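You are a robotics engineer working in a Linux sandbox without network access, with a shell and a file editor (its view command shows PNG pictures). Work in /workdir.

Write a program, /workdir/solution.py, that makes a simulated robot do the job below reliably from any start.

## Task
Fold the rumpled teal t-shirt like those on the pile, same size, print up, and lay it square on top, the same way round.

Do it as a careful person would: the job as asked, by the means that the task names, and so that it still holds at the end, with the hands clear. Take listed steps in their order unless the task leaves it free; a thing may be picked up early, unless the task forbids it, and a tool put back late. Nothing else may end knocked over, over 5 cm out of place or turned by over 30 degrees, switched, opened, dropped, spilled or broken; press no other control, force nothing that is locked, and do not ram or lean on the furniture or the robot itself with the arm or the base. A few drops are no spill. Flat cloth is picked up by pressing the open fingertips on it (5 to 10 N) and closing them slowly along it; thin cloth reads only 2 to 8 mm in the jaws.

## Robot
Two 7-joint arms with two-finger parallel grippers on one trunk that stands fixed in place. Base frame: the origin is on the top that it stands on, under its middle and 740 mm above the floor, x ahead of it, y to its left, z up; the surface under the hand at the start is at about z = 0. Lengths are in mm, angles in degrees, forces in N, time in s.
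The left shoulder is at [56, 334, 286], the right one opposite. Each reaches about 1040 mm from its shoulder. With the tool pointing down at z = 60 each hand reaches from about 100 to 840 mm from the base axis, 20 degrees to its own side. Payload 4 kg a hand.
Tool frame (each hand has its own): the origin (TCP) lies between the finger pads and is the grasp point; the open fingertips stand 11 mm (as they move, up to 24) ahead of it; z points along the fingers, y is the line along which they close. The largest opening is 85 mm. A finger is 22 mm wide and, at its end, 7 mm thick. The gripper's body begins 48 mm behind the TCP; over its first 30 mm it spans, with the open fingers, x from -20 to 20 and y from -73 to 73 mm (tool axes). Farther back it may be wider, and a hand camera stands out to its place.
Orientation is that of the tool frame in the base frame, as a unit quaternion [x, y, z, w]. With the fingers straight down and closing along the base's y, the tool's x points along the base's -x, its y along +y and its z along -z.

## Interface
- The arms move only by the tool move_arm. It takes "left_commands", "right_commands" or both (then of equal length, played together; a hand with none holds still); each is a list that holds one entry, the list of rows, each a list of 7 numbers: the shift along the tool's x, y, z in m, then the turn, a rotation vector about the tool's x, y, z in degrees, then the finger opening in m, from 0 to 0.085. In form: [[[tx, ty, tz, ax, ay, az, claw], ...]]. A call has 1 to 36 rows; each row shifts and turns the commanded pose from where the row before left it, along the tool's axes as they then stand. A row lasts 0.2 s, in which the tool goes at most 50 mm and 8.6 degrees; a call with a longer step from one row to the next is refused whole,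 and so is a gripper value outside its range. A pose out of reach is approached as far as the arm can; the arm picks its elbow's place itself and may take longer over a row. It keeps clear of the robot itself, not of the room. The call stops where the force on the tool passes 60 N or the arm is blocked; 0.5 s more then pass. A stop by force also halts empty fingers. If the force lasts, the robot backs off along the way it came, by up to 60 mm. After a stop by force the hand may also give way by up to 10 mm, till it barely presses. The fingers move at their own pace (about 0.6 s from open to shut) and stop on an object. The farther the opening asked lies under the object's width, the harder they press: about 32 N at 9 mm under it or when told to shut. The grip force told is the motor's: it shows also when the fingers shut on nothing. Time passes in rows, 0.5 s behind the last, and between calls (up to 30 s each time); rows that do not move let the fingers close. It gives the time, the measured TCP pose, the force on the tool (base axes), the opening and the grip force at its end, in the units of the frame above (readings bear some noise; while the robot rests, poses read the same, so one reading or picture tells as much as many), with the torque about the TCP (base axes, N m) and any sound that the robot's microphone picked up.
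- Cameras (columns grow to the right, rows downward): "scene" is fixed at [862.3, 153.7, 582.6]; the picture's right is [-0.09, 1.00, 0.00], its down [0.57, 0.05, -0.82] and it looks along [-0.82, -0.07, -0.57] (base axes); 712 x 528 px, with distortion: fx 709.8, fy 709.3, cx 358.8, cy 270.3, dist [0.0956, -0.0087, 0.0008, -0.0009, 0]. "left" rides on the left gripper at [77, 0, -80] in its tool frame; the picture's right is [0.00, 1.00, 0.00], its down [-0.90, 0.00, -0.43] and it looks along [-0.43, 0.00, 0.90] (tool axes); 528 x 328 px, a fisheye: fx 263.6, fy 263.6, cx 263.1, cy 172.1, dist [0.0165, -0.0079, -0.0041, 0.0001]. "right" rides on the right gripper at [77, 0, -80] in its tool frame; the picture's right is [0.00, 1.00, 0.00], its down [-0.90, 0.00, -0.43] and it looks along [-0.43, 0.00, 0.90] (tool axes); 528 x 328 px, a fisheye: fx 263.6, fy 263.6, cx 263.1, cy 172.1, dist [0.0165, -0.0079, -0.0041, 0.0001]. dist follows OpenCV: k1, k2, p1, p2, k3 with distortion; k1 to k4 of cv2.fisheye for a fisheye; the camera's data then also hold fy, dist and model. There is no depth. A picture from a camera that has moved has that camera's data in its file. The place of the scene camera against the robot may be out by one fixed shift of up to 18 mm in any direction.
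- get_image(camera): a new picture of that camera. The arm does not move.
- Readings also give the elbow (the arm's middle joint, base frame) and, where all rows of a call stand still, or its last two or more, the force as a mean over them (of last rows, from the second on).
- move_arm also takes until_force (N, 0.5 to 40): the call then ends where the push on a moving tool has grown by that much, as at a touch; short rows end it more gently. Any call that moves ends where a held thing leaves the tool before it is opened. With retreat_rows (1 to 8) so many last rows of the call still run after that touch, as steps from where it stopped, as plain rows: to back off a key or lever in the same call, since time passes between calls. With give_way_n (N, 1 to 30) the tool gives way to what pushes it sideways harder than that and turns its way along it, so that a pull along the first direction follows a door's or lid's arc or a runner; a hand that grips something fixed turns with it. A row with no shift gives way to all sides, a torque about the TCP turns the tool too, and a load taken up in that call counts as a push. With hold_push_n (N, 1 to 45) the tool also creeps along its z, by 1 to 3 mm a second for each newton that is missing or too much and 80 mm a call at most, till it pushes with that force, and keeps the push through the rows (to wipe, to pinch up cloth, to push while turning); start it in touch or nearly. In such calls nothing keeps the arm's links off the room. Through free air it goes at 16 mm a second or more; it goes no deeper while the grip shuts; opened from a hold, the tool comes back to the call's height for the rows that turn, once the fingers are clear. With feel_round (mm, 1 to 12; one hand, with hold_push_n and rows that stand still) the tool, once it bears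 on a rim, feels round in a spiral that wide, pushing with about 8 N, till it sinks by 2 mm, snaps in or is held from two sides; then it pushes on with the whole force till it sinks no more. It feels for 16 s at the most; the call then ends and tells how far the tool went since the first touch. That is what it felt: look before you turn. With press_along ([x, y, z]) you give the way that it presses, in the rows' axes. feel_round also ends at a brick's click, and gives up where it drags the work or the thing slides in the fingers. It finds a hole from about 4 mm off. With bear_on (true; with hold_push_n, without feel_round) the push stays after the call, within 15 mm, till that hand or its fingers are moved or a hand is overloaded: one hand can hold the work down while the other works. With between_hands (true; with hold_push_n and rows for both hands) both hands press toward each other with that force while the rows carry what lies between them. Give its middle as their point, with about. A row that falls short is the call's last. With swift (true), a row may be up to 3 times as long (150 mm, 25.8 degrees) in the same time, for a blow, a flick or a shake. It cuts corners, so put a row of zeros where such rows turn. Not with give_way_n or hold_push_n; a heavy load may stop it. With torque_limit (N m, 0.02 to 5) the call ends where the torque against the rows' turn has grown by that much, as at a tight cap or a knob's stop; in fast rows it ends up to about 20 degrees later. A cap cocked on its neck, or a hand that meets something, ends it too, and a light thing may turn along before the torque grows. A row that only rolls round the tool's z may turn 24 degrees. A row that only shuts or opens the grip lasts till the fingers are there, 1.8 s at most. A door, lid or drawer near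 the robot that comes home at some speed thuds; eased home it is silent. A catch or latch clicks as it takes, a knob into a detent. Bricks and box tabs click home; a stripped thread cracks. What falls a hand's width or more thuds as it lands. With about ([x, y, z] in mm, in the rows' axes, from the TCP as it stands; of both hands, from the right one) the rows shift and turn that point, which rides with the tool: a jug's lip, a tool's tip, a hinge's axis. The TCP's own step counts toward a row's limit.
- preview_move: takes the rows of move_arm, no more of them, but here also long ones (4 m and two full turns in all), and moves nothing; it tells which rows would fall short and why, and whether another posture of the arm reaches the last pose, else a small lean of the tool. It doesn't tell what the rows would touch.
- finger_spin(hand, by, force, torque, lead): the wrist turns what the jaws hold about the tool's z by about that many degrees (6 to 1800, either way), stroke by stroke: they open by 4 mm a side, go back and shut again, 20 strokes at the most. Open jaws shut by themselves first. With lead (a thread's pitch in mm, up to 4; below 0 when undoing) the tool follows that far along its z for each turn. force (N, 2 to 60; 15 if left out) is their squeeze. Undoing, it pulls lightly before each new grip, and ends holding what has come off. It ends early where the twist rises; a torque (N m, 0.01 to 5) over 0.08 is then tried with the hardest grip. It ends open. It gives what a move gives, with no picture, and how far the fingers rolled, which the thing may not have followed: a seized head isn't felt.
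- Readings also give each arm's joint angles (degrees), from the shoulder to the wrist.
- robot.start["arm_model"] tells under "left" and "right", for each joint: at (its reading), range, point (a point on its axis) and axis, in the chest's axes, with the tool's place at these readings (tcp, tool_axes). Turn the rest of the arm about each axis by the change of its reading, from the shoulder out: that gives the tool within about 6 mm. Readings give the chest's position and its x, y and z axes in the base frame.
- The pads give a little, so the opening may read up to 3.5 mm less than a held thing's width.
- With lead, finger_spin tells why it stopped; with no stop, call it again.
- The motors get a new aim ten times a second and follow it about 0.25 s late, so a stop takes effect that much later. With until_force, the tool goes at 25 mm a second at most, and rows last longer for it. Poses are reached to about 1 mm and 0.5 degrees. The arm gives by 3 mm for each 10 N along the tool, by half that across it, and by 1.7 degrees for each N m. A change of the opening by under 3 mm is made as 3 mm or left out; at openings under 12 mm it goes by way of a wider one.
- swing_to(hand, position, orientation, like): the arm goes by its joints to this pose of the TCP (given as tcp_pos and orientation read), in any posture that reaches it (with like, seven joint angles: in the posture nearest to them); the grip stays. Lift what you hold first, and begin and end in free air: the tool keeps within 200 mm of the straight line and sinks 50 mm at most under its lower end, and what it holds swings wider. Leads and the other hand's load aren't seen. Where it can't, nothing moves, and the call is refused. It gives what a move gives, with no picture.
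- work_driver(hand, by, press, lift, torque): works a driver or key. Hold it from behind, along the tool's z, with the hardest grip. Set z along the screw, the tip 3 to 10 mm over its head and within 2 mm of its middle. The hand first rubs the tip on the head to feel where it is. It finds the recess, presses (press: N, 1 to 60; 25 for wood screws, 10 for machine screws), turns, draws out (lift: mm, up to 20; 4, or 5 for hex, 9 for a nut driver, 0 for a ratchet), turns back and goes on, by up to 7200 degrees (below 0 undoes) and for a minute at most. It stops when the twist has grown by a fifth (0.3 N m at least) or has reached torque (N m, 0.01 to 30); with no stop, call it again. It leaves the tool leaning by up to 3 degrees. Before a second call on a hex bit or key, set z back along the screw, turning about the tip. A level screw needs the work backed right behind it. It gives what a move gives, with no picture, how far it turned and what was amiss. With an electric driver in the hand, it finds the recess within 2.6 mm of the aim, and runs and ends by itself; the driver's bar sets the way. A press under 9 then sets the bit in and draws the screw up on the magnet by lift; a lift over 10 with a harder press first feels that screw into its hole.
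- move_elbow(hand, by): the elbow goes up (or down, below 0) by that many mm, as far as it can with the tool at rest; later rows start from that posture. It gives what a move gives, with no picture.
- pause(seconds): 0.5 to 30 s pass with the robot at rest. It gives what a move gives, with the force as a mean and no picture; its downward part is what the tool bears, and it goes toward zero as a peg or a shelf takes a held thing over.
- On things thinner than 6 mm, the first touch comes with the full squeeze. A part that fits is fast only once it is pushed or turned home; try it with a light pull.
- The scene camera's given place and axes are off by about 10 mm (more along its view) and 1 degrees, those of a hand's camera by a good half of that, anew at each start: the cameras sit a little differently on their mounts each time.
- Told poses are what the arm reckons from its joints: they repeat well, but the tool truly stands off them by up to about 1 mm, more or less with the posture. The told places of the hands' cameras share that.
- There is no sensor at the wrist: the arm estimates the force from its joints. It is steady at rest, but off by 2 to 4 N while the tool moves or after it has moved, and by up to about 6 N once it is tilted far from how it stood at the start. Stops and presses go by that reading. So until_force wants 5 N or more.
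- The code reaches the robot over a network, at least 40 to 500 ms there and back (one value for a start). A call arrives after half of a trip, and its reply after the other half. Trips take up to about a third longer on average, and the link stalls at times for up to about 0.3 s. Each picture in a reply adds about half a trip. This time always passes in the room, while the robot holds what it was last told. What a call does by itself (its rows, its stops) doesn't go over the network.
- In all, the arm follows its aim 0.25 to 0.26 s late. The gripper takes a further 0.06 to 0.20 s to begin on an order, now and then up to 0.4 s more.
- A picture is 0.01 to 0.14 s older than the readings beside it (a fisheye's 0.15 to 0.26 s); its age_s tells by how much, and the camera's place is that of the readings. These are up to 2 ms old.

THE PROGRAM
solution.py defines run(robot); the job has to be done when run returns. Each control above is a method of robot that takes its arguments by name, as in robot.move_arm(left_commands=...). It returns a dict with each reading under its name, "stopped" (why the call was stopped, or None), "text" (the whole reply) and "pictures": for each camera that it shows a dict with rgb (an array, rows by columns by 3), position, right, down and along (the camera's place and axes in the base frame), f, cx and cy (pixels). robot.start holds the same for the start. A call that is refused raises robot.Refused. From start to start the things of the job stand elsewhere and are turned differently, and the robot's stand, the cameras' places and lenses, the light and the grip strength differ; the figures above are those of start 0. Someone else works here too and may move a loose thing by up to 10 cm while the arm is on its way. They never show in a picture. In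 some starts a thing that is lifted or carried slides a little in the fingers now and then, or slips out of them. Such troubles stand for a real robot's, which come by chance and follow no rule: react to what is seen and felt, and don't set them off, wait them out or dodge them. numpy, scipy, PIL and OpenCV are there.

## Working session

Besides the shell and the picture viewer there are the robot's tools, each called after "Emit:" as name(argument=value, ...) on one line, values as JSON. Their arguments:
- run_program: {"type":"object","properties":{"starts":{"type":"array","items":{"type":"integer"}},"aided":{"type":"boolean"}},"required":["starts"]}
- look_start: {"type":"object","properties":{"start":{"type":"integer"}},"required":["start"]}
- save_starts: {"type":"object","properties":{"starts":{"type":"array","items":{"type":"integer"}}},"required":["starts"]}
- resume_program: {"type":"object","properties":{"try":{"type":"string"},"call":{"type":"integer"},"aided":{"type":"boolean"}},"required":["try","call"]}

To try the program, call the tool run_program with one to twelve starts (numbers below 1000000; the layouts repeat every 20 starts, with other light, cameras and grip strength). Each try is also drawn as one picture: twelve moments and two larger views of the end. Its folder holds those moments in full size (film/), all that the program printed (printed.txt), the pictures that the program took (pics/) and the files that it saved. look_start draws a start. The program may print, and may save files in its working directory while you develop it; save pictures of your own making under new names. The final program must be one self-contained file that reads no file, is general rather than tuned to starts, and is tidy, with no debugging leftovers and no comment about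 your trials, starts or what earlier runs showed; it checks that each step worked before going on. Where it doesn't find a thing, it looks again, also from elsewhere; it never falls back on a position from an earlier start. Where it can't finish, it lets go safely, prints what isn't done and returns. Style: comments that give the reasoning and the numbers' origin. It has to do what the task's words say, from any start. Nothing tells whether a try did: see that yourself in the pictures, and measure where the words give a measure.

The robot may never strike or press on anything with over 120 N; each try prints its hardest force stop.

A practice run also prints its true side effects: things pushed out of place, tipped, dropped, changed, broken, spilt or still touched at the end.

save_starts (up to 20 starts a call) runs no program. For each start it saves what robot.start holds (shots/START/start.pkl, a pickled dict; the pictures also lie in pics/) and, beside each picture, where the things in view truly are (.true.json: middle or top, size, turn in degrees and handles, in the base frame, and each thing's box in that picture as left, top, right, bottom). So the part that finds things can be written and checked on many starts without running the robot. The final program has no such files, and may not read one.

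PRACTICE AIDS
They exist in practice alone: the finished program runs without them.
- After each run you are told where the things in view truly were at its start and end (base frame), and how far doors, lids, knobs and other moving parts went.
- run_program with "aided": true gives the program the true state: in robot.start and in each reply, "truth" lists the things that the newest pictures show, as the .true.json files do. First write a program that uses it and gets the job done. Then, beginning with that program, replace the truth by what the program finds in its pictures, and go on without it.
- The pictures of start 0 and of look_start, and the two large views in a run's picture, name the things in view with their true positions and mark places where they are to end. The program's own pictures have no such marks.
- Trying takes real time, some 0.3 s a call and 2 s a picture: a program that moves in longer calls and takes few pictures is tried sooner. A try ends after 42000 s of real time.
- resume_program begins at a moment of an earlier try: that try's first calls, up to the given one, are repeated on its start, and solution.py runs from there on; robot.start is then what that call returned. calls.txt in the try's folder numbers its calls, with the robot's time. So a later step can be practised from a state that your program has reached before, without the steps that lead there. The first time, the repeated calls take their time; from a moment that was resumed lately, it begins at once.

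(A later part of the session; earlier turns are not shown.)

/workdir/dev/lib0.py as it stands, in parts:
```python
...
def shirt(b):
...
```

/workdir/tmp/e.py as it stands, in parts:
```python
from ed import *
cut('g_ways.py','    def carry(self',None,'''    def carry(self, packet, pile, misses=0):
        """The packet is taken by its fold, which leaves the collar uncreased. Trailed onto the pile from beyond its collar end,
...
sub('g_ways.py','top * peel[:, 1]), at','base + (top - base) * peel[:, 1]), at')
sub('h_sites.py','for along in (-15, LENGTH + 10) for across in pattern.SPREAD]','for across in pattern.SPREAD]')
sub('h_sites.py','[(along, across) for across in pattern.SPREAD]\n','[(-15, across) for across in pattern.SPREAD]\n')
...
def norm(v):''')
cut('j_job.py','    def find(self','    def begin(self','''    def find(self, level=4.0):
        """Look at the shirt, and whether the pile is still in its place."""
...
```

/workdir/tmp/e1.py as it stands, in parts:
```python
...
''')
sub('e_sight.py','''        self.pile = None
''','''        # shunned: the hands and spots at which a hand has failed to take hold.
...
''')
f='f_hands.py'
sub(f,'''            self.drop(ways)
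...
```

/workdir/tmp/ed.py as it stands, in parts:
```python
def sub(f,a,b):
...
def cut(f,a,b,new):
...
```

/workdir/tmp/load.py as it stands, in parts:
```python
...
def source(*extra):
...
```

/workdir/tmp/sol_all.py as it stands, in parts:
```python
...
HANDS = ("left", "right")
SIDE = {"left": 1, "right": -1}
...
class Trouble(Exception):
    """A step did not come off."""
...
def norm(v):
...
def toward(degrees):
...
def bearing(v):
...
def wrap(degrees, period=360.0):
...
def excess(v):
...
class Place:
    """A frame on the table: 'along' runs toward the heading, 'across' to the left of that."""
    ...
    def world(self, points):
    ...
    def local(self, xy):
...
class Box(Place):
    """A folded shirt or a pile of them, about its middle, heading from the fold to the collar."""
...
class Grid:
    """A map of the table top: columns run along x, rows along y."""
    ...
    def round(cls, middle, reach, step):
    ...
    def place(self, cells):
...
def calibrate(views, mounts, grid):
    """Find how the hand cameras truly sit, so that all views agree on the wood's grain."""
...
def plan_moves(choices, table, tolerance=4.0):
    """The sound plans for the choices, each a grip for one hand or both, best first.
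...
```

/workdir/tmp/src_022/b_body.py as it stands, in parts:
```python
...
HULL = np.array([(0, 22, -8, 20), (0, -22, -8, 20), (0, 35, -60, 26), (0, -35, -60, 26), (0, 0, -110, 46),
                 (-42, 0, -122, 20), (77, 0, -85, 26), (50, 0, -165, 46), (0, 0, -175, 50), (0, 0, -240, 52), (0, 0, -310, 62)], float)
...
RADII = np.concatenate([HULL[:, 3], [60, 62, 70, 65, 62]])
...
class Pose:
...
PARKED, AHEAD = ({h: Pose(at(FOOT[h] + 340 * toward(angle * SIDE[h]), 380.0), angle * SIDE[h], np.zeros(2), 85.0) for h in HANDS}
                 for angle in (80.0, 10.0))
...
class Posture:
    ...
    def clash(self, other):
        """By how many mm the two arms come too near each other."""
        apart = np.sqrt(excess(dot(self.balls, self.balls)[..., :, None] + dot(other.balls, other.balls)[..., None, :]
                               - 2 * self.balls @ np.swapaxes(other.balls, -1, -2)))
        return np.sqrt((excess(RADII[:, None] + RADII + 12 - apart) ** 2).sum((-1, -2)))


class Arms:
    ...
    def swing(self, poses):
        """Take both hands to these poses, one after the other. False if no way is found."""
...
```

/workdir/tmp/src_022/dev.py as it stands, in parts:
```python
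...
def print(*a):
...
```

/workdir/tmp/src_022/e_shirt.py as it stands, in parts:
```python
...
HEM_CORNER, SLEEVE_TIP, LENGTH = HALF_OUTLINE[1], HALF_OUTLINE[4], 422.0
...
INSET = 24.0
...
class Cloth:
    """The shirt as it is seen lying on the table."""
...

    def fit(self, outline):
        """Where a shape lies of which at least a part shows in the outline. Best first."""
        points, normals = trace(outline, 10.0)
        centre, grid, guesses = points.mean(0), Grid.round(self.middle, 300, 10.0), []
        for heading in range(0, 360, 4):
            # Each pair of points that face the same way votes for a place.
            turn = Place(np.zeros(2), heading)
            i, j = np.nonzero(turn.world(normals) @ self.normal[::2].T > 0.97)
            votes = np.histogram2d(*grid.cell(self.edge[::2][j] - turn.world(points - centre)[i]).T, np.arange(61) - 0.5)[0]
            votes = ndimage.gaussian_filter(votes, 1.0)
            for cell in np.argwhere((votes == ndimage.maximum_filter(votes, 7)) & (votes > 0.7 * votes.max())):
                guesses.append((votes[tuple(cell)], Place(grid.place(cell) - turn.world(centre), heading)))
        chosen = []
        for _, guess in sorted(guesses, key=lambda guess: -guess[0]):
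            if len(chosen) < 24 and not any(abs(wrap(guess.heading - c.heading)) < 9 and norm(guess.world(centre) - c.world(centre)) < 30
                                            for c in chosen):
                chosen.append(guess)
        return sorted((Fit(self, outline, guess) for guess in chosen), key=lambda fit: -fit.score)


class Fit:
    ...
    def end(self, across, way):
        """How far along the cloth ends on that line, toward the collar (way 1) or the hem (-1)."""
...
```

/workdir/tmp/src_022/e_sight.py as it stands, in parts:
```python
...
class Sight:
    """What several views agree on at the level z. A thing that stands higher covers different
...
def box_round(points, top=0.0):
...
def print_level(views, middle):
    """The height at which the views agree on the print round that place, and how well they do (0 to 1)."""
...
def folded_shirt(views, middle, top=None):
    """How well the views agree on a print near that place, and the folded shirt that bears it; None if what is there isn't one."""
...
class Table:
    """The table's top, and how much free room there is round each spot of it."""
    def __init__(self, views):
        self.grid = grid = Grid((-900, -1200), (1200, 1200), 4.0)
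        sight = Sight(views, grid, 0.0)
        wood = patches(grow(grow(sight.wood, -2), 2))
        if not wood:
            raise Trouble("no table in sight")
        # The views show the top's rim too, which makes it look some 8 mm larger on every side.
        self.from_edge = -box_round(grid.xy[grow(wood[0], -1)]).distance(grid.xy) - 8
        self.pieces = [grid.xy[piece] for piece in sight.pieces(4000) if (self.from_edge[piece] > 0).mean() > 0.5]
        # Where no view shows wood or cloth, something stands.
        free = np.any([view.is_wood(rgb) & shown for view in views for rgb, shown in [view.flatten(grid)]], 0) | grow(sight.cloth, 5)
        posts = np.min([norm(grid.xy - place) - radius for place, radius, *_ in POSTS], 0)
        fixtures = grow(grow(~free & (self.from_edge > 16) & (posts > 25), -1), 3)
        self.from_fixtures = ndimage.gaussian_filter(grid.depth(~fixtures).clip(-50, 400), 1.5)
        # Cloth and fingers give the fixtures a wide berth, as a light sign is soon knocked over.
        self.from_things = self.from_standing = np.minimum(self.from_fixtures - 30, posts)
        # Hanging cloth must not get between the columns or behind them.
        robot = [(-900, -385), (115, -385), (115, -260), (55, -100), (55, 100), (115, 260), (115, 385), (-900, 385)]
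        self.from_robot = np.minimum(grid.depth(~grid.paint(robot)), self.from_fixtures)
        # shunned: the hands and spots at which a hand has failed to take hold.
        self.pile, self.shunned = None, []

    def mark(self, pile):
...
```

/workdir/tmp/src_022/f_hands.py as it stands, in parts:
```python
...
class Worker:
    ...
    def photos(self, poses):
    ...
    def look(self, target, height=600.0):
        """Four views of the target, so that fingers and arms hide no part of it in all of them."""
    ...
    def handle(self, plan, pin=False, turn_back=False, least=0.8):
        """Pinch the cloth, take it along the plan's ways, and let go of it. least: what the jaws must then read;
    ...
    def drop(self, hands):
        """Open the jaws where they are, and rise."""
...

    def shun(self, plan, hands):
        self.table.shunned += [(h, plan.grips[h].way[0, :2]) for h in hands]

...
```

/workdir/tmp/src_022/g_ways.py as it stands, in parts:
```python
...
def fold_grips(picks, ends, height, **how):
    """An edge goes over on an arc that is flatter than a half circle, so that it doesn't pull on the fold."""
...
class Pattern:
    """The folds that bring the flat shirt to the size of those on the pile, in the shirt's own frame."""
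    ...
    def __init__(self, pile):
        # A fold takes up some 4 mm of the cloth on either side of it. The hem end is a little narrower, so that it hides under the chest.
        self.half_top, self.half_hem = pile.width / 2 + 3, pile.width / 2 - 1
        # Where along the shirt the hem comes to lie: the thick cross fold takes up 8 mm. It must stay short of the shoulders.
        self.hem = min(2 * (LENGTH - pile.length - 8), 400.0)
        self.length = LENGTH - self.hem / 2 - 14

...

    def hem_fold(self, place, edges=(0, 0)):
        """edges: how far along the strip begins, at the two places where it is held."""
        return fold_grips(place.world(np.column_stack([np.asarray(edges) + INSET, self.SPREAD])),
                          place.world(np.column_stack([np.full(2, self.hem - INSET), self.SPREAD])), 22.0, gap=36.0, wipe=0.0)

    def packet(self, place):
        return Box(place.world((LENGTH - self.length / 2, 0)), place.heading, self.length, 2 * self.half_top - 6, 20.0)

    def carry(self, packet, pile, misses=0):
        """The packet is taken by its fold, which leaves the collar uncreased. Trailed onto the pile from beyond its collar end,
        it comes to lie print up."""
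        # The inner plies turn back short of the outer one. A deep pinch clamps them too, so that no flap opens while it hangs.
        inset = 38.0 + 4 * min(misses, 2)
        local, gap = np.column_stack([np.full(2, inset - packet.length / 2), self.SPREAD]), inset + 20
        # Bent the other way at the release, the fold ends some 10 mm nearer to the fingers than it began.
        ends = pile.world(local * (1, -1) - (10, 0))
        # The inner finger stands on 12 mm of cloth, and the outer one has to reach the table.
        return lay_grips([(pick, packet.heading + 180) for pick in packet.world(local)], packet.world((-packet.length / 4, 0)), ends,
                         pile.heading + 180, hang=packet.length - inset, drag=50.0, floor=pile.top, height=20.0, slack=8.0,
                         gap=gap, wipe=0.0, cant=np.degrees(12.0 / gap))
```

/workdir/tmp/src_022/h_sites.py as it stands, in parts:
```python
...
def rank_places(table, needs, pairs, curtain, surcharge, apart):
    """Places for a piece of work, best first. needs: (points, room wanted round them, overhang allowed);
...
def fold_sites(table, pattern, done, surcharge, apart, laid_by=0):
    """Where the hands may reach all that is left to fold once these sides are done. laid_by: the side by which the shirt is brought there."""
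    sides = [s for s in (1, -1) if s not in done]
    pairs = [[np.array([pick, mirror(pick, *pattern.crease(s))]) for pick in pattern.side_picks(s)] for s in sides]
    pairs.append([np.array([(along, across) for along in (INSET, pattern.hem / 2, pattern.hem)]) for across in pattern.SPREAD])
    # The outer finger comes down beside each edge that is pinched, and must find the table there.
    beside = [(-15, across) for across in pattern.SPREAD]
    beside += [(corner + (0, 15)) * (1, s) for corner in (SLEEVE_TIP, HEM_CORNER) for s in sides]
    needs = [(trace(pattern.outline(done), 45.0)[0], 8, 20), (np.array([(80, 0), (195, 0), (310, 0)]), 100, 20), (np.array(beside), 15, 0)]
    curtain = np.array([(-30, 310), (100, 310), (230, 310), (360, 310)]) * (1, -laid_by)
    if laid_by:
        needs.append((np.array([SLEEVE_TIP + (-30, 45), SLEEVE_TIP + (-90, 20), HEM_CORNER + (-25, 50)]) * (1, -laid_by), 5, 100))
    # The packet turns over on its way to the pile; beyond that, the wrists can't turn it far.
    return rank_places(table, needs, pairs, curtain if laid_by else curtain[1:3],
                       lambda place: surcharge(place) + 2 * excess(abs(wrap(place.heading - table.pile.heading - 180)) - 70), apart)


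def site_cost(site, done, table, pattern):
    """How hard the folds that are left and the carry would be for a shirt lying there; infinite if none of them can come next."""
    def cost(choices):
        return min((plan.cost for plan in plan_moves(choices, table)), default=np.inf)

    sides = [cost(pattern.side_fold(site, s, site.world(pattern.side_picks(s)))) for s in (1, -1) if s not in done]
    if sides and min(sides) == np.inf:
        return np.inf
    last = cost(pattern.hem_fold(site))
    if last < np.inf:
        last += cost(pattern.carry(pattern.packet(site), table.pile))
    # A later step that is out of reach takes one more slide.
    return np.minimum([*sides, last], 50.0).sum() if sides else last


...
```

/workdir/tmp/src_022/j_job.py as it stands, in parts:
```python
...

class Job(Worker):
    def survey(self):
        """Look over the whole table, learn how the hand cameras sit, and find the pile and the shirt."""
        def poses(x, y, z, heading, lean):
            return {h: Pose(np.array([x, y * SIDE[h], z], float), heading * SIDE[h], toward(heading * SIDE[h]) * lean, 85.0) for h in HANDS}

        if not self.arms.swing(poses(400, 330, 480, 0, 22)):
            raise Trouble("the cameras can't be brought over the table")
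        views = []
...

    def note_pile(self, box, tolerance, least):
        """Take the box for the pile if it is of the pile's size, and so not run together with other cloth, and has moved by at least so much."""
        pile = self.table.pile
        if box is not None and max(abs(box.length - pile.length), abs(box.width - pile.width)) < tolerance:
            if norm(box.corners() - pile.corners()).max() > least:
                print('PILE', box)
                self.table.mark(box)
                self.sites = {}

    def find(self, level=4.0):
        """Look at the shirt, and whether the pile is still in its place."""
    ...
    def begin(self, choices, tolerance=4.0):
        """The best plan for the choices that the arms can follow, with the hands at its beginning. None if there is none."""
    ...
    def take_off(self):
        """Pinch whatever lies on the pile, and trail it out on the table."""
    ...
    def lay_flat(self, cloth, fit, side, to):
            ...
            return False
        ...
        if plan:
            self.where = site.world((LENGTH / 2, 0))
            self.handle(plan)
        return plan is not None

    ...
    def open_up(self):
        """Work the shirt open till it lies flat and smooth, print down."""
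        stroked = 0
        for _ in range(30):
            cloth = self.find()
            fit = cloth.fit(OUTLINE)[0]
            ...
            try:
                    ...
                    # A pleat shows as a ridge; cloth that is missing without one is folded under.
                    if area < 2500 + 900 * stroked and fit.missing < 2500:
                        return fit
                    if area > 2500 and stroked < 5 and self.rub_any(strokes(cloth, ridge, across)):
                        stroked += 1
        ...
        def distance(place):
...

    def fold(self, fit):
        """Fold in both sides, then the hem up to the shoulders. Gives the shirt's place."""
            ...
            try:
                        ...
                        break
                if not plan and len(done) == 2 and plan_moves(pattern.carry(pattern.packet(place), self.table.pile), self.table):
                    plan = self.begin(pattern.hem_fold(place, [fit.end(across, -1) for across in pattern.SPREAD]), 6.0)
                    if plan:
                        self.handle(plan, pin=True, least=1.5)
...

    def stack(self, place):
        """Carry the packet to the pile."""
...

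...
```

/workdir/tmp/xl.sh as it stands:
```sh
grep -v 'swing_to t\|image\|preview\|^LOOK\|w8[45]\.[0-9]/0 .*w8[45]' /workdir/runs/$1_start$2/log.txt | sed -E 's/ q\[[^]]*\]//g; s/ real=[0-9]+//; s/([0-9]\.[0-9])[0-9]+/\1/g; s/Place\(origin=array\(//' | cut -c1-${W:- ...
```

View /workdir/tmp/a.png

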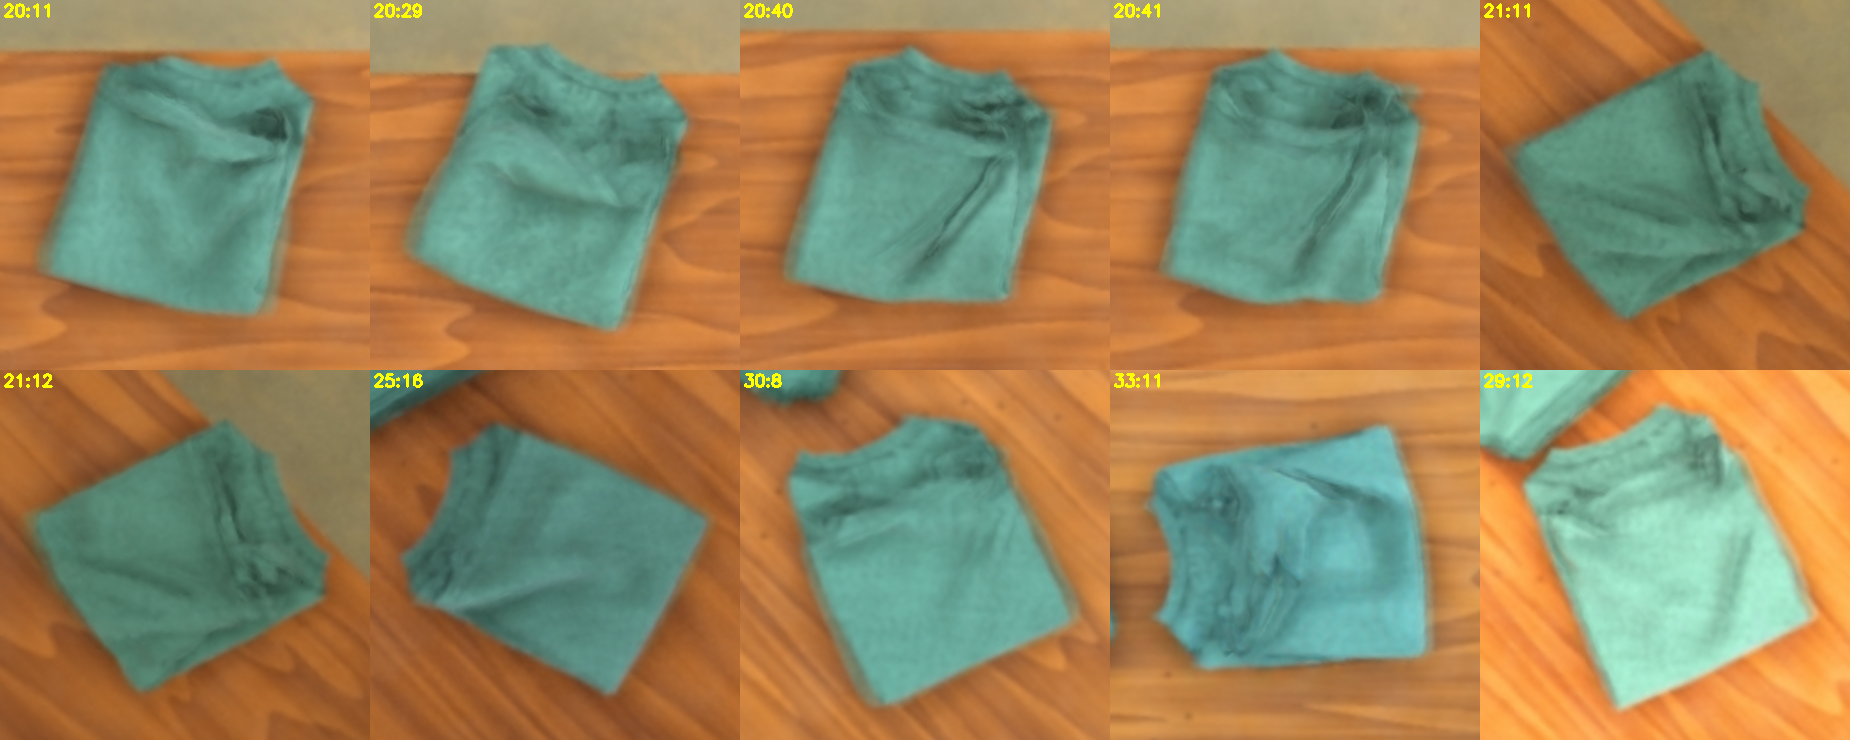

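```bash
cd /workdir; export OMP_NUM_THREADS=1; cat > tmp/t21.py <<'E'
import sys,re; sys.path.insert(0,'/workdir/tmp')
from load import *
S=source(); np.set_printoptions(precision=1,suppress=True,legacy='1.25'); run=sys.argv[1]
for s in sys.argv[2:]:
    d=f'runs/{run}_start{s}/'; L=[l for l in open(d+'log.txt') if l.startswith(('LOOK','packet','CHECK','HANDLE stack','TRUTH'))]
    for l in L:
        if l.startswith('LOOK'): n=int(l.split()[1])
        if l.startswith('packet'):
            h=float(re.search(r'heading=([-\d.]+)',l)[1]); o=pickle.load(open(d+f'o{n:02d}.pkl','rb'))
            m=np.unpackbits(o['mask'])[:np.prod(o['shape'])].reshape(o['shape'])>0; g=S.Grid(o['low'],o['low']+np.array(o['shape'][::-1])*2-1e-6,2.)
            P=S.Place(o['middle'],h); loc=P.local(g.xy[m])
            ys=np.arange(-70,71,10); f=[loc[abs(loc[:,1]-y)<3,0].min() for y in ys]
            xs=np.arange(-80,71,10); a=[loc[abs(loc[:,0]-x)<3,1].max() for x in xs]; b=[loc[abs(loc[:,0]-x)<3,1].min() for x in xs]
            info=f'{s}:{n} fold {-np.degrees(np.polyfit(ys,f,1)[0]):.1f} (sd {np.std(f-np.polyval(np.polyfit(ys,f,1),ys)):.1f}) sides {np.degrees(np.polyfit(xs,a,1)[0]):.1f} {np.degrees(np.polyfit(xs,b,1)[0]):.1f} width {np.mean(a[:5])-np.mean(b[:5]):.0f} {np.mean(a[-5:])-np.mean(b[-5:]):.0f}'
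        if l.startswith('CHECK'): print(info,'->',l[6:].strip(),end=' ')
        if l.startswith('TRUTH'): print(l[6:30])
E
python3 tmp/t21.py 022 20 21 22 23 25 26 28 29 30 33 34 36
```

```text
20:11 fold 1.5 (sd 1.7) sides -2.4 -0.6 width 190 187 -> 86.0 0.98 [10.4  9.4 10.5 23.8] 0.869 -5.4 [-28.1  -7.9] neck [110. -14.] 64.0 co
20:29 fold -4.2 (sd 1.2) sides -6.9 -4.1 width 193 188 -> 86.0 0.96 [ 8.9 13.4 15.7 22.4] 0.879 5.4 [-29.1   3.1] neck [107.   8.] 64.0 co
20:41 fold 9.5 (sd 3.8) sides 1.6 0.3 width 187 190 -> 86.0 0.96 [18.5 15.3  0.8 18.5] 0.88 -5.5 [-28.7  -2.7] neck [120. -15.] 63.0 co
21:12 fold 8.4 (sd 2.3) sides 1.9 2.7 width 181 180 -> 90.0 0.94 [17.1  2.1  7.5 10.3] 0.887 -5.8 [-22.6   8.8] neck [114. -12.] 64.0 co
22:42 fold 3.4 (sd 3.7) sides -1.0 0.1 width 184 182 -> 82.0 0.97 [15.2 22.   5.   7.6] 0.887 -4.6 [-27.3   2.9] neck [112.  -0.] 64.0 co
23:20 fold 1.4 (sd 1.1) sides -0.1 -2.7 width 182 188 -> 88.0 0.94 [ 6.   1.   1.  14.9] 0.896 1.1 [-19.6  13. ] neck [111.   9.] 64.0 co
25:16 fold -1.2 (sd 0.6) sides 0.0 2.2 width 177 173 -> 82.0 0.97 [7.3 5.5 2.1 2.6] 0.921 1.1 [-29.8  -5.3] neck [110. -10.] 64.0 co
26:11 fold 0.2 (sd 1.1) sides 0.1 1.7 width 188 185 -> 84.0 0.96 [ 0.1  6.5 12.7  9. ] 0.897 0.2 [-33.9   2.1] neck [103.   1.] 64.0 co
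28:16 fold 0.8 (sd 0.9) sides -0.2 1.0 width 178 176 -> 90.0 0.95 [5.1 4.4 9.6 3.7] 0.91 0.0 [-26.4  -1.9] neck [107.  -0.] 64.0 co
29:12 fold -3.5 (sd 0.8) sides -6.6 -1.2 width 191 181 -> 84.0 0.97 [ 9.9 13.6 10.   1. ] 0.924 3.7 [-21.9   8.2] neck [115.  19.] 64.0 co
30:8 fold 1.3 (sd 0.4) sides 0.6 2.0 width 188 185 -> 84.0 0.97 [ 9.8 17.  14.9  4.8] 0.885 4.0 [-22.   -5.1] neck [111.  -7.] 64.0 co
33:11 fold 2.2 (sd 2.1) sides -2.5 2.2 width 198 190 -> 86.0 0.93 [19.7 14.3  7.2  7.5] 0.909 -2.7 [-4.9  4.5] neck [119.  -1.] 59.0 co
34:9 fold 4.6 (sd 1.9) sides 1.2 1.7 width 192 191 -> 84.0 0.97 [ 7.7  3.8 13.4 18.4] 0.918 -5.0 [-23.4  -0.8] neck [109. -13.] 64.0 co
36:10 fold 1.2 (sd 0.8) sides 0.6 -1.3 width 172 176 -> 92.0 0.97 [7.5 0.9 8.6 8.1] 0.904 -2.0 [-25.8   0.6] neck [110. -12.] 64.0 co
```

```bash
cd /workdir; export OMP_NUM_THREADS=1; cat > tmp/t22.py <<'E'
import sys,re; sys.path.insert(0,'/workdir/tmp')
from load import *
S=source(); np.set_printoptions(precision=0,suppress=True,legacy='1.25'); run=sys.argv[1]
def mask(d,n):
    o=pickle.load(open(d+f'o{n:02d}.pkl','rb')); m=np.unpackbits(o['mask'])[:np.prod(o['shape'])].reshape(o['shape'])>0
    return S.Grid(o['low'],o['low']+np.array(o['shape'][::-1])*2-1e-6,2.).xy[m]
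for s in sys.argv[2:]:
    d=f'runs/{run}_start{s}/'; last=None
    for l in open(d+'log.txt'):
        if l.startswith('LOOK'): n=int(l.split()[1])
        if l.startswith('fold'):
            v=[float(x) for x in re.search(r'array\(\[\s*([-\d.]+),\s*([-\d.]+)\s*\]\), heading=([-\d.]+)',l).groups()]; P=S.Place(np.array(v[:2]),v[2]); m=n; last='f'
        if l.startswith('HANDLE fold'): hl=l
        if l.startswith('packet') and last=='f':
            last='p'; a=P.local(mask(d,m)); b=P.local(mask(d,n))
            e=lambda q,f:np.array([f(q[abs(q[:,1]-y)<3,0]) for y in (-70,-35,0,35,70)])
            print(f'{s}:{m} hem',e(a,np.min),'top',e(a,np.max),'| fold',e(b,np.min),'top',e(b,np.max),l.split()[-1][:3])
E
python3 tmp/t22.py 022 20 21 22 23 25 26 28 29 30 33 34 36
```

```text
Traceback (most recent call last):
  File "/workdir/tmp/t22.py", line 12, in <module>
    v=[float(x) for x in re.search(r'array\(\[\s*([-\d.]+),\s*([-\d.]+)\s*\]\), heading=([-\d.]+)',l).groups()]; P=S.Place(np.array(v[:2]),v[2]); m=n; last='f'
                         ^^^^^^^^^^^^^^^^^^^^^^^^^^^^^^^^^^^^^^^^^^^^^^^^^^^^^^^^^^^^^^^^^^^^^^^^^^^^^^^^^^^
AttributeError: 'NoneType' object has no attribute 'groups'
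```

```bash
cd /workdir; export OMP_NUM_THREADS=1; sed -i 's/,\\s\*(\[-\\d.\]+)\\s\*\\\]/\\s*,\\s*([-\\d.]+)\\s*\\]/' tmp/t22.py; grep -n "re.search" tmp/t22.py | cut -c1-140; python3 tmp/t22.py 022 20 21 22 23 25 26 28 29 30 33 34 36
```

```text
12:            v=[float(x) for x in re.search(r'array\(\[\s*([-\d.]+)\s*,\s*([-\d.]+)\s*\]\), heading=([-\d.]+)',l).groups()]; P=S.Place(np.
20:10 hem [ 0.  4.  2. -1. -3.] top [419. 425. 412. 413. 395.] | fold [204. 198. 197. 197. 199.] top [414. 419. 410. 410. 393.] 389
20:28 hem [-1. -1. -0. -1. 18.] top [418. 422. 411. 418. 414.] | fold [203. 204. 206. 208. 214.] top [419. 422. 423. 435. 426.] 389
20:39 hem [38.  4. -1. -2. -4.] top [408. 426. 419. 424. 412.] | fold [228. 219. 207. 203. 202.] top [409. 427. 419. 424. 411.] 389
21:10 hem [20. -3.  3.  3.  4.] top [413. 416. 413. 420. 407.] | fold [215. 204. 199. 194. 193.] top [404. 409. 406. 415. 403.] 375
22:10 hem [ -1.  -2.  -5.  -7. -13.] top [418. 425. 417. 420. 422.] | fold [210. 201. 197. 205. 214.] top [411. 420. 409. 413. 415.] 381
22:41 hem [  3.   2.   2.  -6. -11.] top [420. 418. 414. 423. 408.] | fold [214. 209. 200. 202. 208.] top [421. 422. 416. 424. 409.] 381
22:114 hem [ 8.  5.  0. -5. -6.] top [416. 415. 412. 419. 410.] | fold [215. 206. 199. 190. 189.] top [418. 421. 414. 417. 408.] 381
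22:127 hem [-6. -5. -4. -4. -3.] top [421. 423. 416. 423. 417.] | fold [206. 202. 197. 196. 198.] top [423. 427. 418. 423. 418.] 381
23:19 hem [ 7.  8.  6. -4. -7.] top [419. 404. 408. 419. 401.] | fold [203. 201. 200. 197. 201.] top [413. 400. 404. 413. 398.] 381
25:15 hem [-2. -2. -3. -2. -5.] top [413. 426. 417. 422. 420.] | fold [200. 201. 201. 202. 204.] top [409. 420. 412. 413. 411.] 381
26:10 hem [-2. -2. -2. -2. -4.] top [414. 418. 416. 428. 421.] | fold [203. 202. 200. 201. 203.] top [412. 415. 412. 420. 413.] 380
28:15 hem [12.  4. -4. -4. -7.] top [418. 417. 413. 421. 412.] | fold [201. 199. 198. 198. 200.] top [415. 413. 411. 421. 411.] 386
29:11 hem [-5. -4. -4. -3. -3.] top [416. 423. 421. 429. 425.] | fold [202. 203. 204. 206. 211.] top [417. 425. 426. 435. 429.] 379
30:7 hem [ 2.  2.  3.  2. -0.] top [398. 420. 410. 412. 427.] | fold [196. 196. 196. 194. 194.] top [400. 420. 412. 414. 426.] 379
33:10 hem [ 2.  2. -0. -4. -6.] top [421. 417. 413. 429. 412.] | fold [200. 192. 190. 190. 192.] top [416. 416. 408. 422. 409.] 380
34:8 hem [  2.   1.  -2.  -7. -11.] top [422. 417. 415. 426. 413.] | fold [198. 196. 193. 187. 192.] top [418. 415. 414. 425. 411.] 374
36:9 hem [12.  7. -0. -5. -6.] top [411. 419. 415. 420. 413.] | fold [201. 202. 202. 200. 199.] top [408. 418. 414. 416. 410.] 384
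```

```bash
cd /workdir; python3 tmp/om.py 022 470 20:37-39,28 21:8-10 22:114
```

```text
(no output)
```

View /workdir/tmp/a.png

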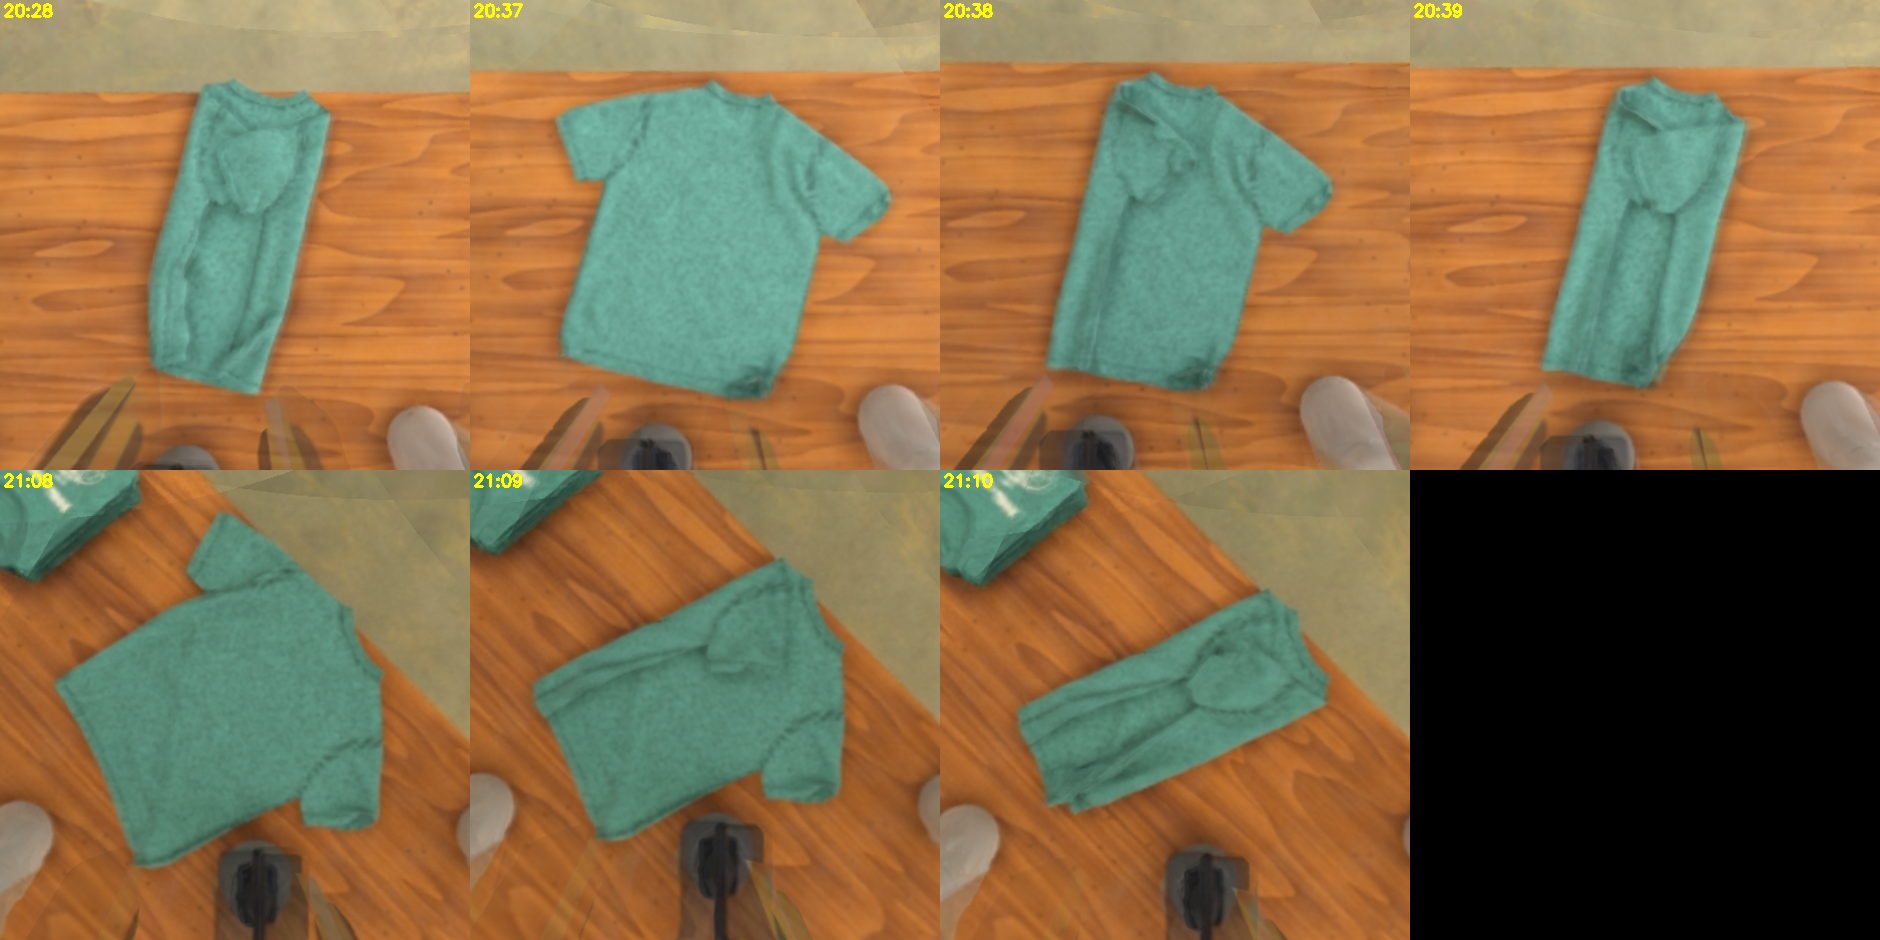

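```bash
cd /workdir; for s in 20 21 22 23 25 26 28 29 30 33 34 36; do echo -n "$s: "; grep "^PILE" runs/022_start$s/log.txt | sed -E 's/.*\(\[ *([-0-9]+)[.0-9]* *, *([-0-9]+)[.0-9]* *\]\), heading=([-0-9]+\.[0-9]).*length=([0-9]+).*width=([0-9]+).*top=([0-9]+).*/\1,\2 h\3 \4x\5 z\6 |/' | tr '\n' ' '; echo; done; cat tmp/tp.py | head -20
```

```text
20: 343,414 h167.8 219x186 z60 | 343,414 h168.2 219x187 z60 | 343,414 h167.8 219x187 z60 | 343,414 h168.1 219x186 z60 | 
21: 534,291 h126.8 226x184 z54 | 535,290 h127.4 224x184 z56 | 
22: 364,131 h152.6 223x186 z56 | 364,130 h152.2 223x186 z56 | 364,131 h152.6 223x186 z56 | 364,131 h152.4 223x186 z56 | 364,130 h152.1 223x186 z56 | 
23: 599,190 h133.7 223x184 z56 | 601,190 h132.5 223x187 z56 | 
25: 531,167 h117.3 223x182 z56 | 531,166 h117.3 222x182 z56 | 
26: 545,284 h137.2 223x185 z52 | 545,281 h136.3 214x179 z66 | 
28: 589,338 h116.5 220x179 z60 | 589,338 h116.5 222x180 z58 | 
29: 590,298 h129.4 224x184 z54 | 590,297 h129.3 223x185 z56 | 
30: 632,253 h161.8 224x188 z56 | 633,253 h161.5 222x188 z58 | 
33: 335,135 h-164.5 223x188 z56 | 335,135 h-164.5 223x188 z56 | 
34: 505,338 h144.8 226x185 z52 | 505,338 h144.8 224x185 z54 | 
36: 499,330 h147.9 221x182 z58 | 500,330 h148.2 221x182 z58 | 
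# truth of the top pile shirt per layout, and end truth of a run in the pile's frame
import json,glob,re,sys,pickle,numpy as np
def pile(s):
    for f in sorted(glob.glob(f'/workdir/shots/{s%20}/**/*.true.json',recursive=True)):
        d=json.load(open(f)); d=d if isinstance(d,list) else d['things']
        for t in d:
            if t['name'].startswith('folded') and t['centre'][2]>45: return np.array(t['centre'][:2]),t['yaw']+90
    return None,None
def loc(p,o,h):
    p=np.array(p,float); c,s=np.cos(np.radians(h)),np.sin(np.radians(h)); d=p[...,:2]-o
    return np.round(np.stack([d[...,0]*c+d[...,1]*s,-d[...,0]*s+d[...,1]*c,p[...,2]],-1)).astype(int).tolist()
if __name__=='__main__':
  for s in map(int,sys.argv[2:]):
    d=f'/workdir/runs/{sys.argv[1]}_start{s}'; o,h=pile(s); sv=pickle.load(open(d+'/survey.pkl','rb'))['pile']
    if o is None: print(s,'no truth'); o,h=sv['origin'],sv['heading']
    t=json.loads(re.findall(r'image \w+ (\{.*\})',open(d+'/log.txt').read())[-1])
    print(s,'seen',loc([*sv['origin'],sv['top']],o,h),round((sv['heading']-h+180)%360-180,1),round(sv['length']),round(sv['width']),'| neck',loc(t['neck'],o,h),'corners',loc(t['own_corners'],o,h),t['top_z'])
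```

```bash
cd /workdir/tmp; cat > e30.py <<'E'
from ed import *
# links of crossed arms
sub('b_body.py','''        return np.sqrt((excess(RADII[:, None] + RADII + 12 - apart) ** 2).sum((-1, -2)))''','''        # Where the elbows will be is less sure than where the hands will.
        link = np.arange(len(RADII)) >= len(HULL)
        return np.sqrt((excess(RADII[:, None] + RADII + 12 + 20 * np.outer(link, link) - apart) ** 2).sum((-1, -2)))''')
# squareness of the packet
sub('e_shirt.py','''    def fit(self, outline):''','''    def askew(self, facing):
        """By how many degrees the straight edge that faces about that way is turned off it."""
        off = wrap(bearing(self.normal) - facing)
        edge = self.edge[np.abs(off) < 25]
        if len(edge) < 20:
            return 45.0
        along, across = Place(self.middle, facing).local(edge).T
        return -np.degrees(np.arctan(np.polyfit(across, along, 1)[0]))

    def fit(self, outline):''')
sub('g_ways.py','''        # A fold takes up some 4 mm of the cloth on either side of it. The hem end is a little narrower, so that it hides under the chest.
        self.half_top, self.half_hem = pile.width / 2 + 3, pile.width / 2 - 1
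''','''        # The flaps ease outward while the shirt is carried, so the hem end is folded narrower, to hide under the chest.
        self.half_top, self.half_hem = pile.width / 2 + 1, pile.width / 2 - 8
''')
cut('g_ways.py','    def hem_fold(','    def packet(','''    def hem_fold(self, place, edge=lambda across: 0.0):
        """edge: how far along the strip begins, at so many mm across it."""
        begins = np.array([edge(across) for across in self.SPREAD])
        # A hem that is merely askew pulls straight when it is lifted. Where a corner is turned in, the pinch
        # lies deeper in the cloth, and has to stop short by as much.
        line = np.linspace(-40, 40, 5)
        tucks = excess(begins - np.polyval(np.polyfit(line, [edge(across) for across in line], 1), self.SPREAD))
        return fold_grips(place.world(np.column_stack([begins + INSET, self.SPREAD])),
                          place.world(np.column_stack([self.hem - INSET - tucks, self.SPREAD])), 22.0, gap=36.0, wipe=0.0)

''')
sub('g_ways.py','inset = 38.0 + 4 * min(misses, 2)','inset = 38.0 + 7 * min(misses, 2)')
sub('g_ways.py','2 * self.half_top - 6, 20.0','2 * self.half_top, 20.0')
sub('e_sight.py','''        # shunned: the hands and spots at which a hand has failed to take hold.
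        self.pile, self.shunned = None, []
''','''        # shunned: the hands and spots at which a hand has failed to take hold; worn: sites that were used, and how much that counts against them.
        self.pile, self.shunned, self.worn = None, [], []
''')
cut('h_sites.py','    # The packet turns over on its way','\n\ndef site_cost','''
    def surcharges(place):
        # The packet turns over on its way to the pile; beyond that, the wrists can't turn it far.
        turn = 2 * excess(abs(wrap(place.heading - table.pile.heading - 180)) - 70)
        return surcharge(place) + turn + sum(weight * excess(1 - norm(place.origin[:, 0] - site.origin) / 120 - abs(wrap(place.heading - site.heading)) / 45)
                                             for site, weight in table.worn)
    return rank_places(table, needs, pairs, curtain if laid_by else curtain[1:3], surcharges, apart)
''')
cut('j_job.py','class Job(Worker):','    def note_pile(','''# One go at the job takes some 10 to 15 minutes. The robot gives itself an hour.
TIME_ALLOWED, TIME_NEEDED = 3600.0, 700.0
# Poses of the left hand, mirrored for the right one, from which the table is surveyed: x, y, z, heading, lean.
# Ahead, inward, outward, then two low ones: near and far views together tell a camera's shift from its turn.
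LOOKOUTS = [(420, 230, 560, -20, 22), (330, 230, 540, -95, 22), (340, 480, 520, 70, 25), (330, 230, 300, -30, 25), (260, 300, 330, 40, 10)]
MORE_LOOKOUTS = [(520, 330, 460, 10, 25), (250, 560, 460, 110, 20), (380, 180, 450, -50, 10)]


class Job(Worker):
    def __init__(self, robot):
        super().__init__(robot)
        # where: the shirt is expected there; levels: all readings of the pile's height; sites: the costs of those that were weighed.
        self.where, self.pattern, self.levels, self.sites = np.array([420.0, 0.0]), None, [], {}

    def haste(self):
        """The part of the allowed time that is spent. The more it is, the nearer to the task's limits the work may come."""
        return (self.arms.now["time_s"] - self.robot.start["time_s"]) / TIME_ALLOWED

    def survey(self):
        """Look over the whole table, learn how the hand cameras sit, and find the pile and the shirt."""
        def poses(x, y, z, heading, lean):
            return {h: Pose(np.array([x, y * SIDE[h], z], float), heading * SIDE[h], toward(heading * SIDE[h]) * lean, 85.0) for h in HANDS}

        views = []
        for lookouts in (LOOKOUTS, MORE_LOOKOUTS):
            if not self.arms.swing(poses(400, 330, 480, 0, 22)):
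                raise Trouble("the cameras can't be brought over the table")
            for lookout in lookouts:
                views += self.photos(poses(*lookout))
            for _ in range(2):
                calibrate(views, self.mounts, Grid((-200, -700), (900, 700), 2.0))
            self.table = Table(views)
            found = [entry for piece in self.table.pieces for entry in [folded_shirt(views, piece.mean(0))] if entry[1] is not None]
            if found:
                break
        else:
            raise Trouble("no pile of folded shirts in sight")
        pile = max(found, key=lambda entry: entry[0])[1]
        self.table.mark(pile)
        self.levels.append(pile.top)
        self.where = next((piece.mean(0) for piece in self.table.pieces if pile.distance(piece.mean(0)) > 0), self.where)
        self.measure_pile()

    def measure_pile(self):
        """Look at the bare pile from near by."""
        middle = self.table.pile.origin
        views = self.look(middle, 480.0)
        self.levels.append(print_level(views, middle)[0])
        self.note_pile(folded_shirt(views, middle, float(np.median(self.levels)))[1], 30.0, 0.0)

''')
sub('j_job.py','''            self.where = site.world((LENGTH / 2, 0))
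            self.handle(plan)
''','''            # How smooth it comes to lie depends on how the hands lean there. If it takes many lays, other sites get their turn.
            self.table.worn.append((site, 30.0))
            self.where = site.world((LENGTH / 2, 0))
            self.handle(plan)
''')
sub('j_job.py','''        stroked = 0
        for _ in range(30):
            cloth''','''        stroked, smoothings = 0, 0
        while self.haste() < 1:
            cloth''')
sub('j_job.py','''                    if area < 2500 + 900 * stroked and fit.missing < 2500:
                        return fit
''','''                    if area < 2500 + 250 * smoothings + 2000 * self.haste() and fit.missing < 2500:
                        return fit
                    smoothings += 1
''')
sub('j_job.py','''                if not plan and len(done) == 2 and plan_moves(pattern.carry(pattern.packet(place), self.table.pile), self.table):
                    plan = self.begin(pattern.hem_fold(place, [fit.end(across, -1) for across in pattern.SPREAD]), 6.0)
''','''                if not plan and len(done) == 2 and self.can_carry(place):
                    plan = self.begin(pattern.hem_fold(place, lambda across: fit.end(across, -1)), 6.0)
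''')
sub('j_job.py','''    def fold(self, fit):''','''    def can_carry(self, place):
        """Whether the arms could take the shirt to the pile once it is folded there."""
        plan = self.begin(self.pattern.carry(self.pattern.packet(place), self.table.pile))
        if plan is None:
            self.table.worn.append((place, 300.0))
        return plan is not None

    def fold(self, fit):''')
cut('j_job.py','    def stack(self, place):',None,'''    def see_packet(self, place):
        """Measure the folded shirt, and see that it is square and of the pile's size."""
        pile, self.where = self.table.pile, self.pattern.packet(place).origin
        cloth = self.find(10.0)
        fold, sides = cloth.askew(place.heading + 180), np.mean([cloth.askew(place.heading + turn) for turn in (90, -90)])
        # Both the fold and the sides have a say in how it hangs.
        frame = Place(place.origin, place.heading + (fold + sides) / 2)
        low, high = np.percentile(frame.local(cloth.edge), (4, 96), axis=0)
        packet = Box(frame.world((low + high) / 2), frame.heading, *(high - low), 20.0)
        print('packet', packet, 'skew', round(fold, 1), round(sides, 1), 'hem', self.pattern.hem)
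        if max(abs(packet.length - pile.length), abs(packet.width - pile.width)) > 20:
            raise Trouble("the folded shirt is not of the pile's size")
        if abs(fold - sides) > 5 + 6 * self.haste():
            raise Trouble("the folded shirt is not square")
        return packet

    def stack(self, place):
        """Carry the packet to the pile."""
        self.measure_pile()
        for _ in range(3):
            plan = self.begin(self.pattern.carry(self.see_packet(place), self.table.pile, self.misses), 10.0)
            if plan is None:
                self.table.worn.append((place, 300.0))
                raise Trouble("the hands can't carry the folded shirt to the pile")
            try:
                # The outer ply alone reads 3 mm, all plies read 7 to 8. With less than all, a flap slips out on the way.
                return self.handle(plan, pin=True, turn_back=True, least=6.7 - 0.6 * self.misses)
            except Missed as missed:
                print(missed)
        raise Trouble("the folded shirt can't be picked up")

    def check(self):
        """See that a print lies one shirt higher than before, and that all above the pile keeps to its edges."""
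        pile = self.table.pile
        self.where, views = pile.origin, self.look(pile.origin, 480.0)
        self.final = views
        level, agreement = print_level(views, pile.origin)
        grid = Grid.round(pile.origin, 260, 1.5)
        pieces = [grid.xy[piece] for piece in Sight(views, grid, pile.top + 14).pieces(15000) if pile.distance(grid.xy[piece].mean(0)) < 0]
        ink = grid.xy[Sight(views, grid, level).ink]
        if not pieces or not len(ink) or agreement < 0.6 or level < pile.top + 11:
            raise Trouble("the shirt does not lie print up on the pile")
        local, box = pile.local(pieces[0]), box_round(pieces[0])
        over = np.array([local.max(0), -local.min(0)]) - (pile.length / 2, pile.width / 2)
        filled = len(local) * grid.step ** 2 / (box.length * box.width)
        print('CHECK', level, round(agreement, 2), over.ravel(), round(filled, 3), round(wrap(box.heading - pile.heading, 90), 1), pile.local(ink.mean(0)))
        # The task allows 25 mm at the edges and 15 for what sticks out; the views are good to about 5.
        haste = self.haste()
        if (np.abs(over).max() > 14 + 10 * haste or abs(pile.local(ink.mean(0))[1]) > 14 + 8 * haste
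                or filled < 0.895 - 0.04 * haste or abs(wrap(box.heading - pile.heading, 90)) > 4 + 4 * haste):
            raise Trouble("the shirt does not lie square on the pile")

    def do(self):
        self.survey()
        failure = None
        while self.haste() < 1 - TIME_NEEDED / TIME_ALLOWED:
            try:
                if isinstance(failure, Lost):
                    self.take_off()
                self.pattern = Pattern(self.table.pile)
                self.stack(self.fold(self.open_up()))
                return self.check()
            except (Trouble, self.robot.Refused) as trouble:
                print(trouble)
                failure = trouble
        raise Trouble(f"the time is up, and {failure}")


def run(robot):
    job = Job(robot)
    try:
        job.do()
        print("The shirt lies folded on the pile.")
    except (Trouble, robot.Refused) as trouble:
        print("Not done:", trouble)
    finally:
        job.retire()
''')
sub('f_hands.py','''    def shun(self, plan, hands):''','''    def retire(self):
        """Let go of whatever is held, and take the hands away from the work."""
        try:
            self.drop(HANDS)
            self.arms.swing(PARKED)
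        except (Trouble, self.robot.Refused) as trouble:
            print("The hands are not parked:", trouble)

    def shun(self, plan, hands):''')
E
python3 e30.py; cd ..; export OMP_NUM_THREADS=1; cat > tmp/t23.py <<'E'
import sys,re; sys.path.insert(0,'/workdir/tmp')
from load import *
import types
S=source(); run=sys.argv[1]
def cloth(d,n):
    o=pickle.load(open(d+f'o{n:02d}.pkl','rb')); m=np.unpackbits(o['mask'])[:np.prod(o['shape'])].reshape(o['shape'])>0
    g=S.Grid(o['low'],o['low']+np.array(o['shape'][::-1])*2-1e-6,2.); return S.Cloth(types.SimpleNamespace(grid=g,ink=m&False),m)
for s in sys.argv[2:]:
    d=f'runs/{run}_start{s}/'
    for l in open(d+'log.txt'):
        if l.startswith('LOOK'): n=int(l.split()[1])
        if l.startswith('packet'):
            h=float(re.search(r'heading=([-\d.]+)',l)[1]); c=cloth(d,n); print(s,n,[round(float(c.askew(h+t)),1) for t in (180,90,-90)],end=' | ')
E
python3 tmp/t23.py 022 20 21 22 23 25 26 28 29 30 33 34 36
```

```text
20 11 [1.2, -2.4, -0.9] | 20 29 [-5.5, -6.4, -4.2] | 20 40 [10.6, -0.4, -0.5] | 20 41 [9.7, 2.0, 0.9] | 21 11 [9.2, 2.2, 1.2] | 21 12 [8.9, 2.1, 2.8] | 22 11 [-3.8, -3.3, -0.3] | 22 42 [2.8, -1.2, 0.9] | 22 115 [11.1, 1.6, 7.2] | 22 128 [3.8, 0.0, 2.0] | 23 20 [1.5, -0.4, -2.6] | 25 16 [-1.3, -0.1, 2.5] | 26 11 [0.0, -0.1, 1.6] | 28 16 [0.8, -0.1, 0.7] | 29 12 [-4.0, -6.7, -1.9] | 30 8 [1.3, 0.0, 2.2] | 33 11 [2.7, -3.0, 2.8] | 34 9 [3.8, 1.0, 1.8] | 36 10 [1.3, 0.2, -1.2] | 
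```

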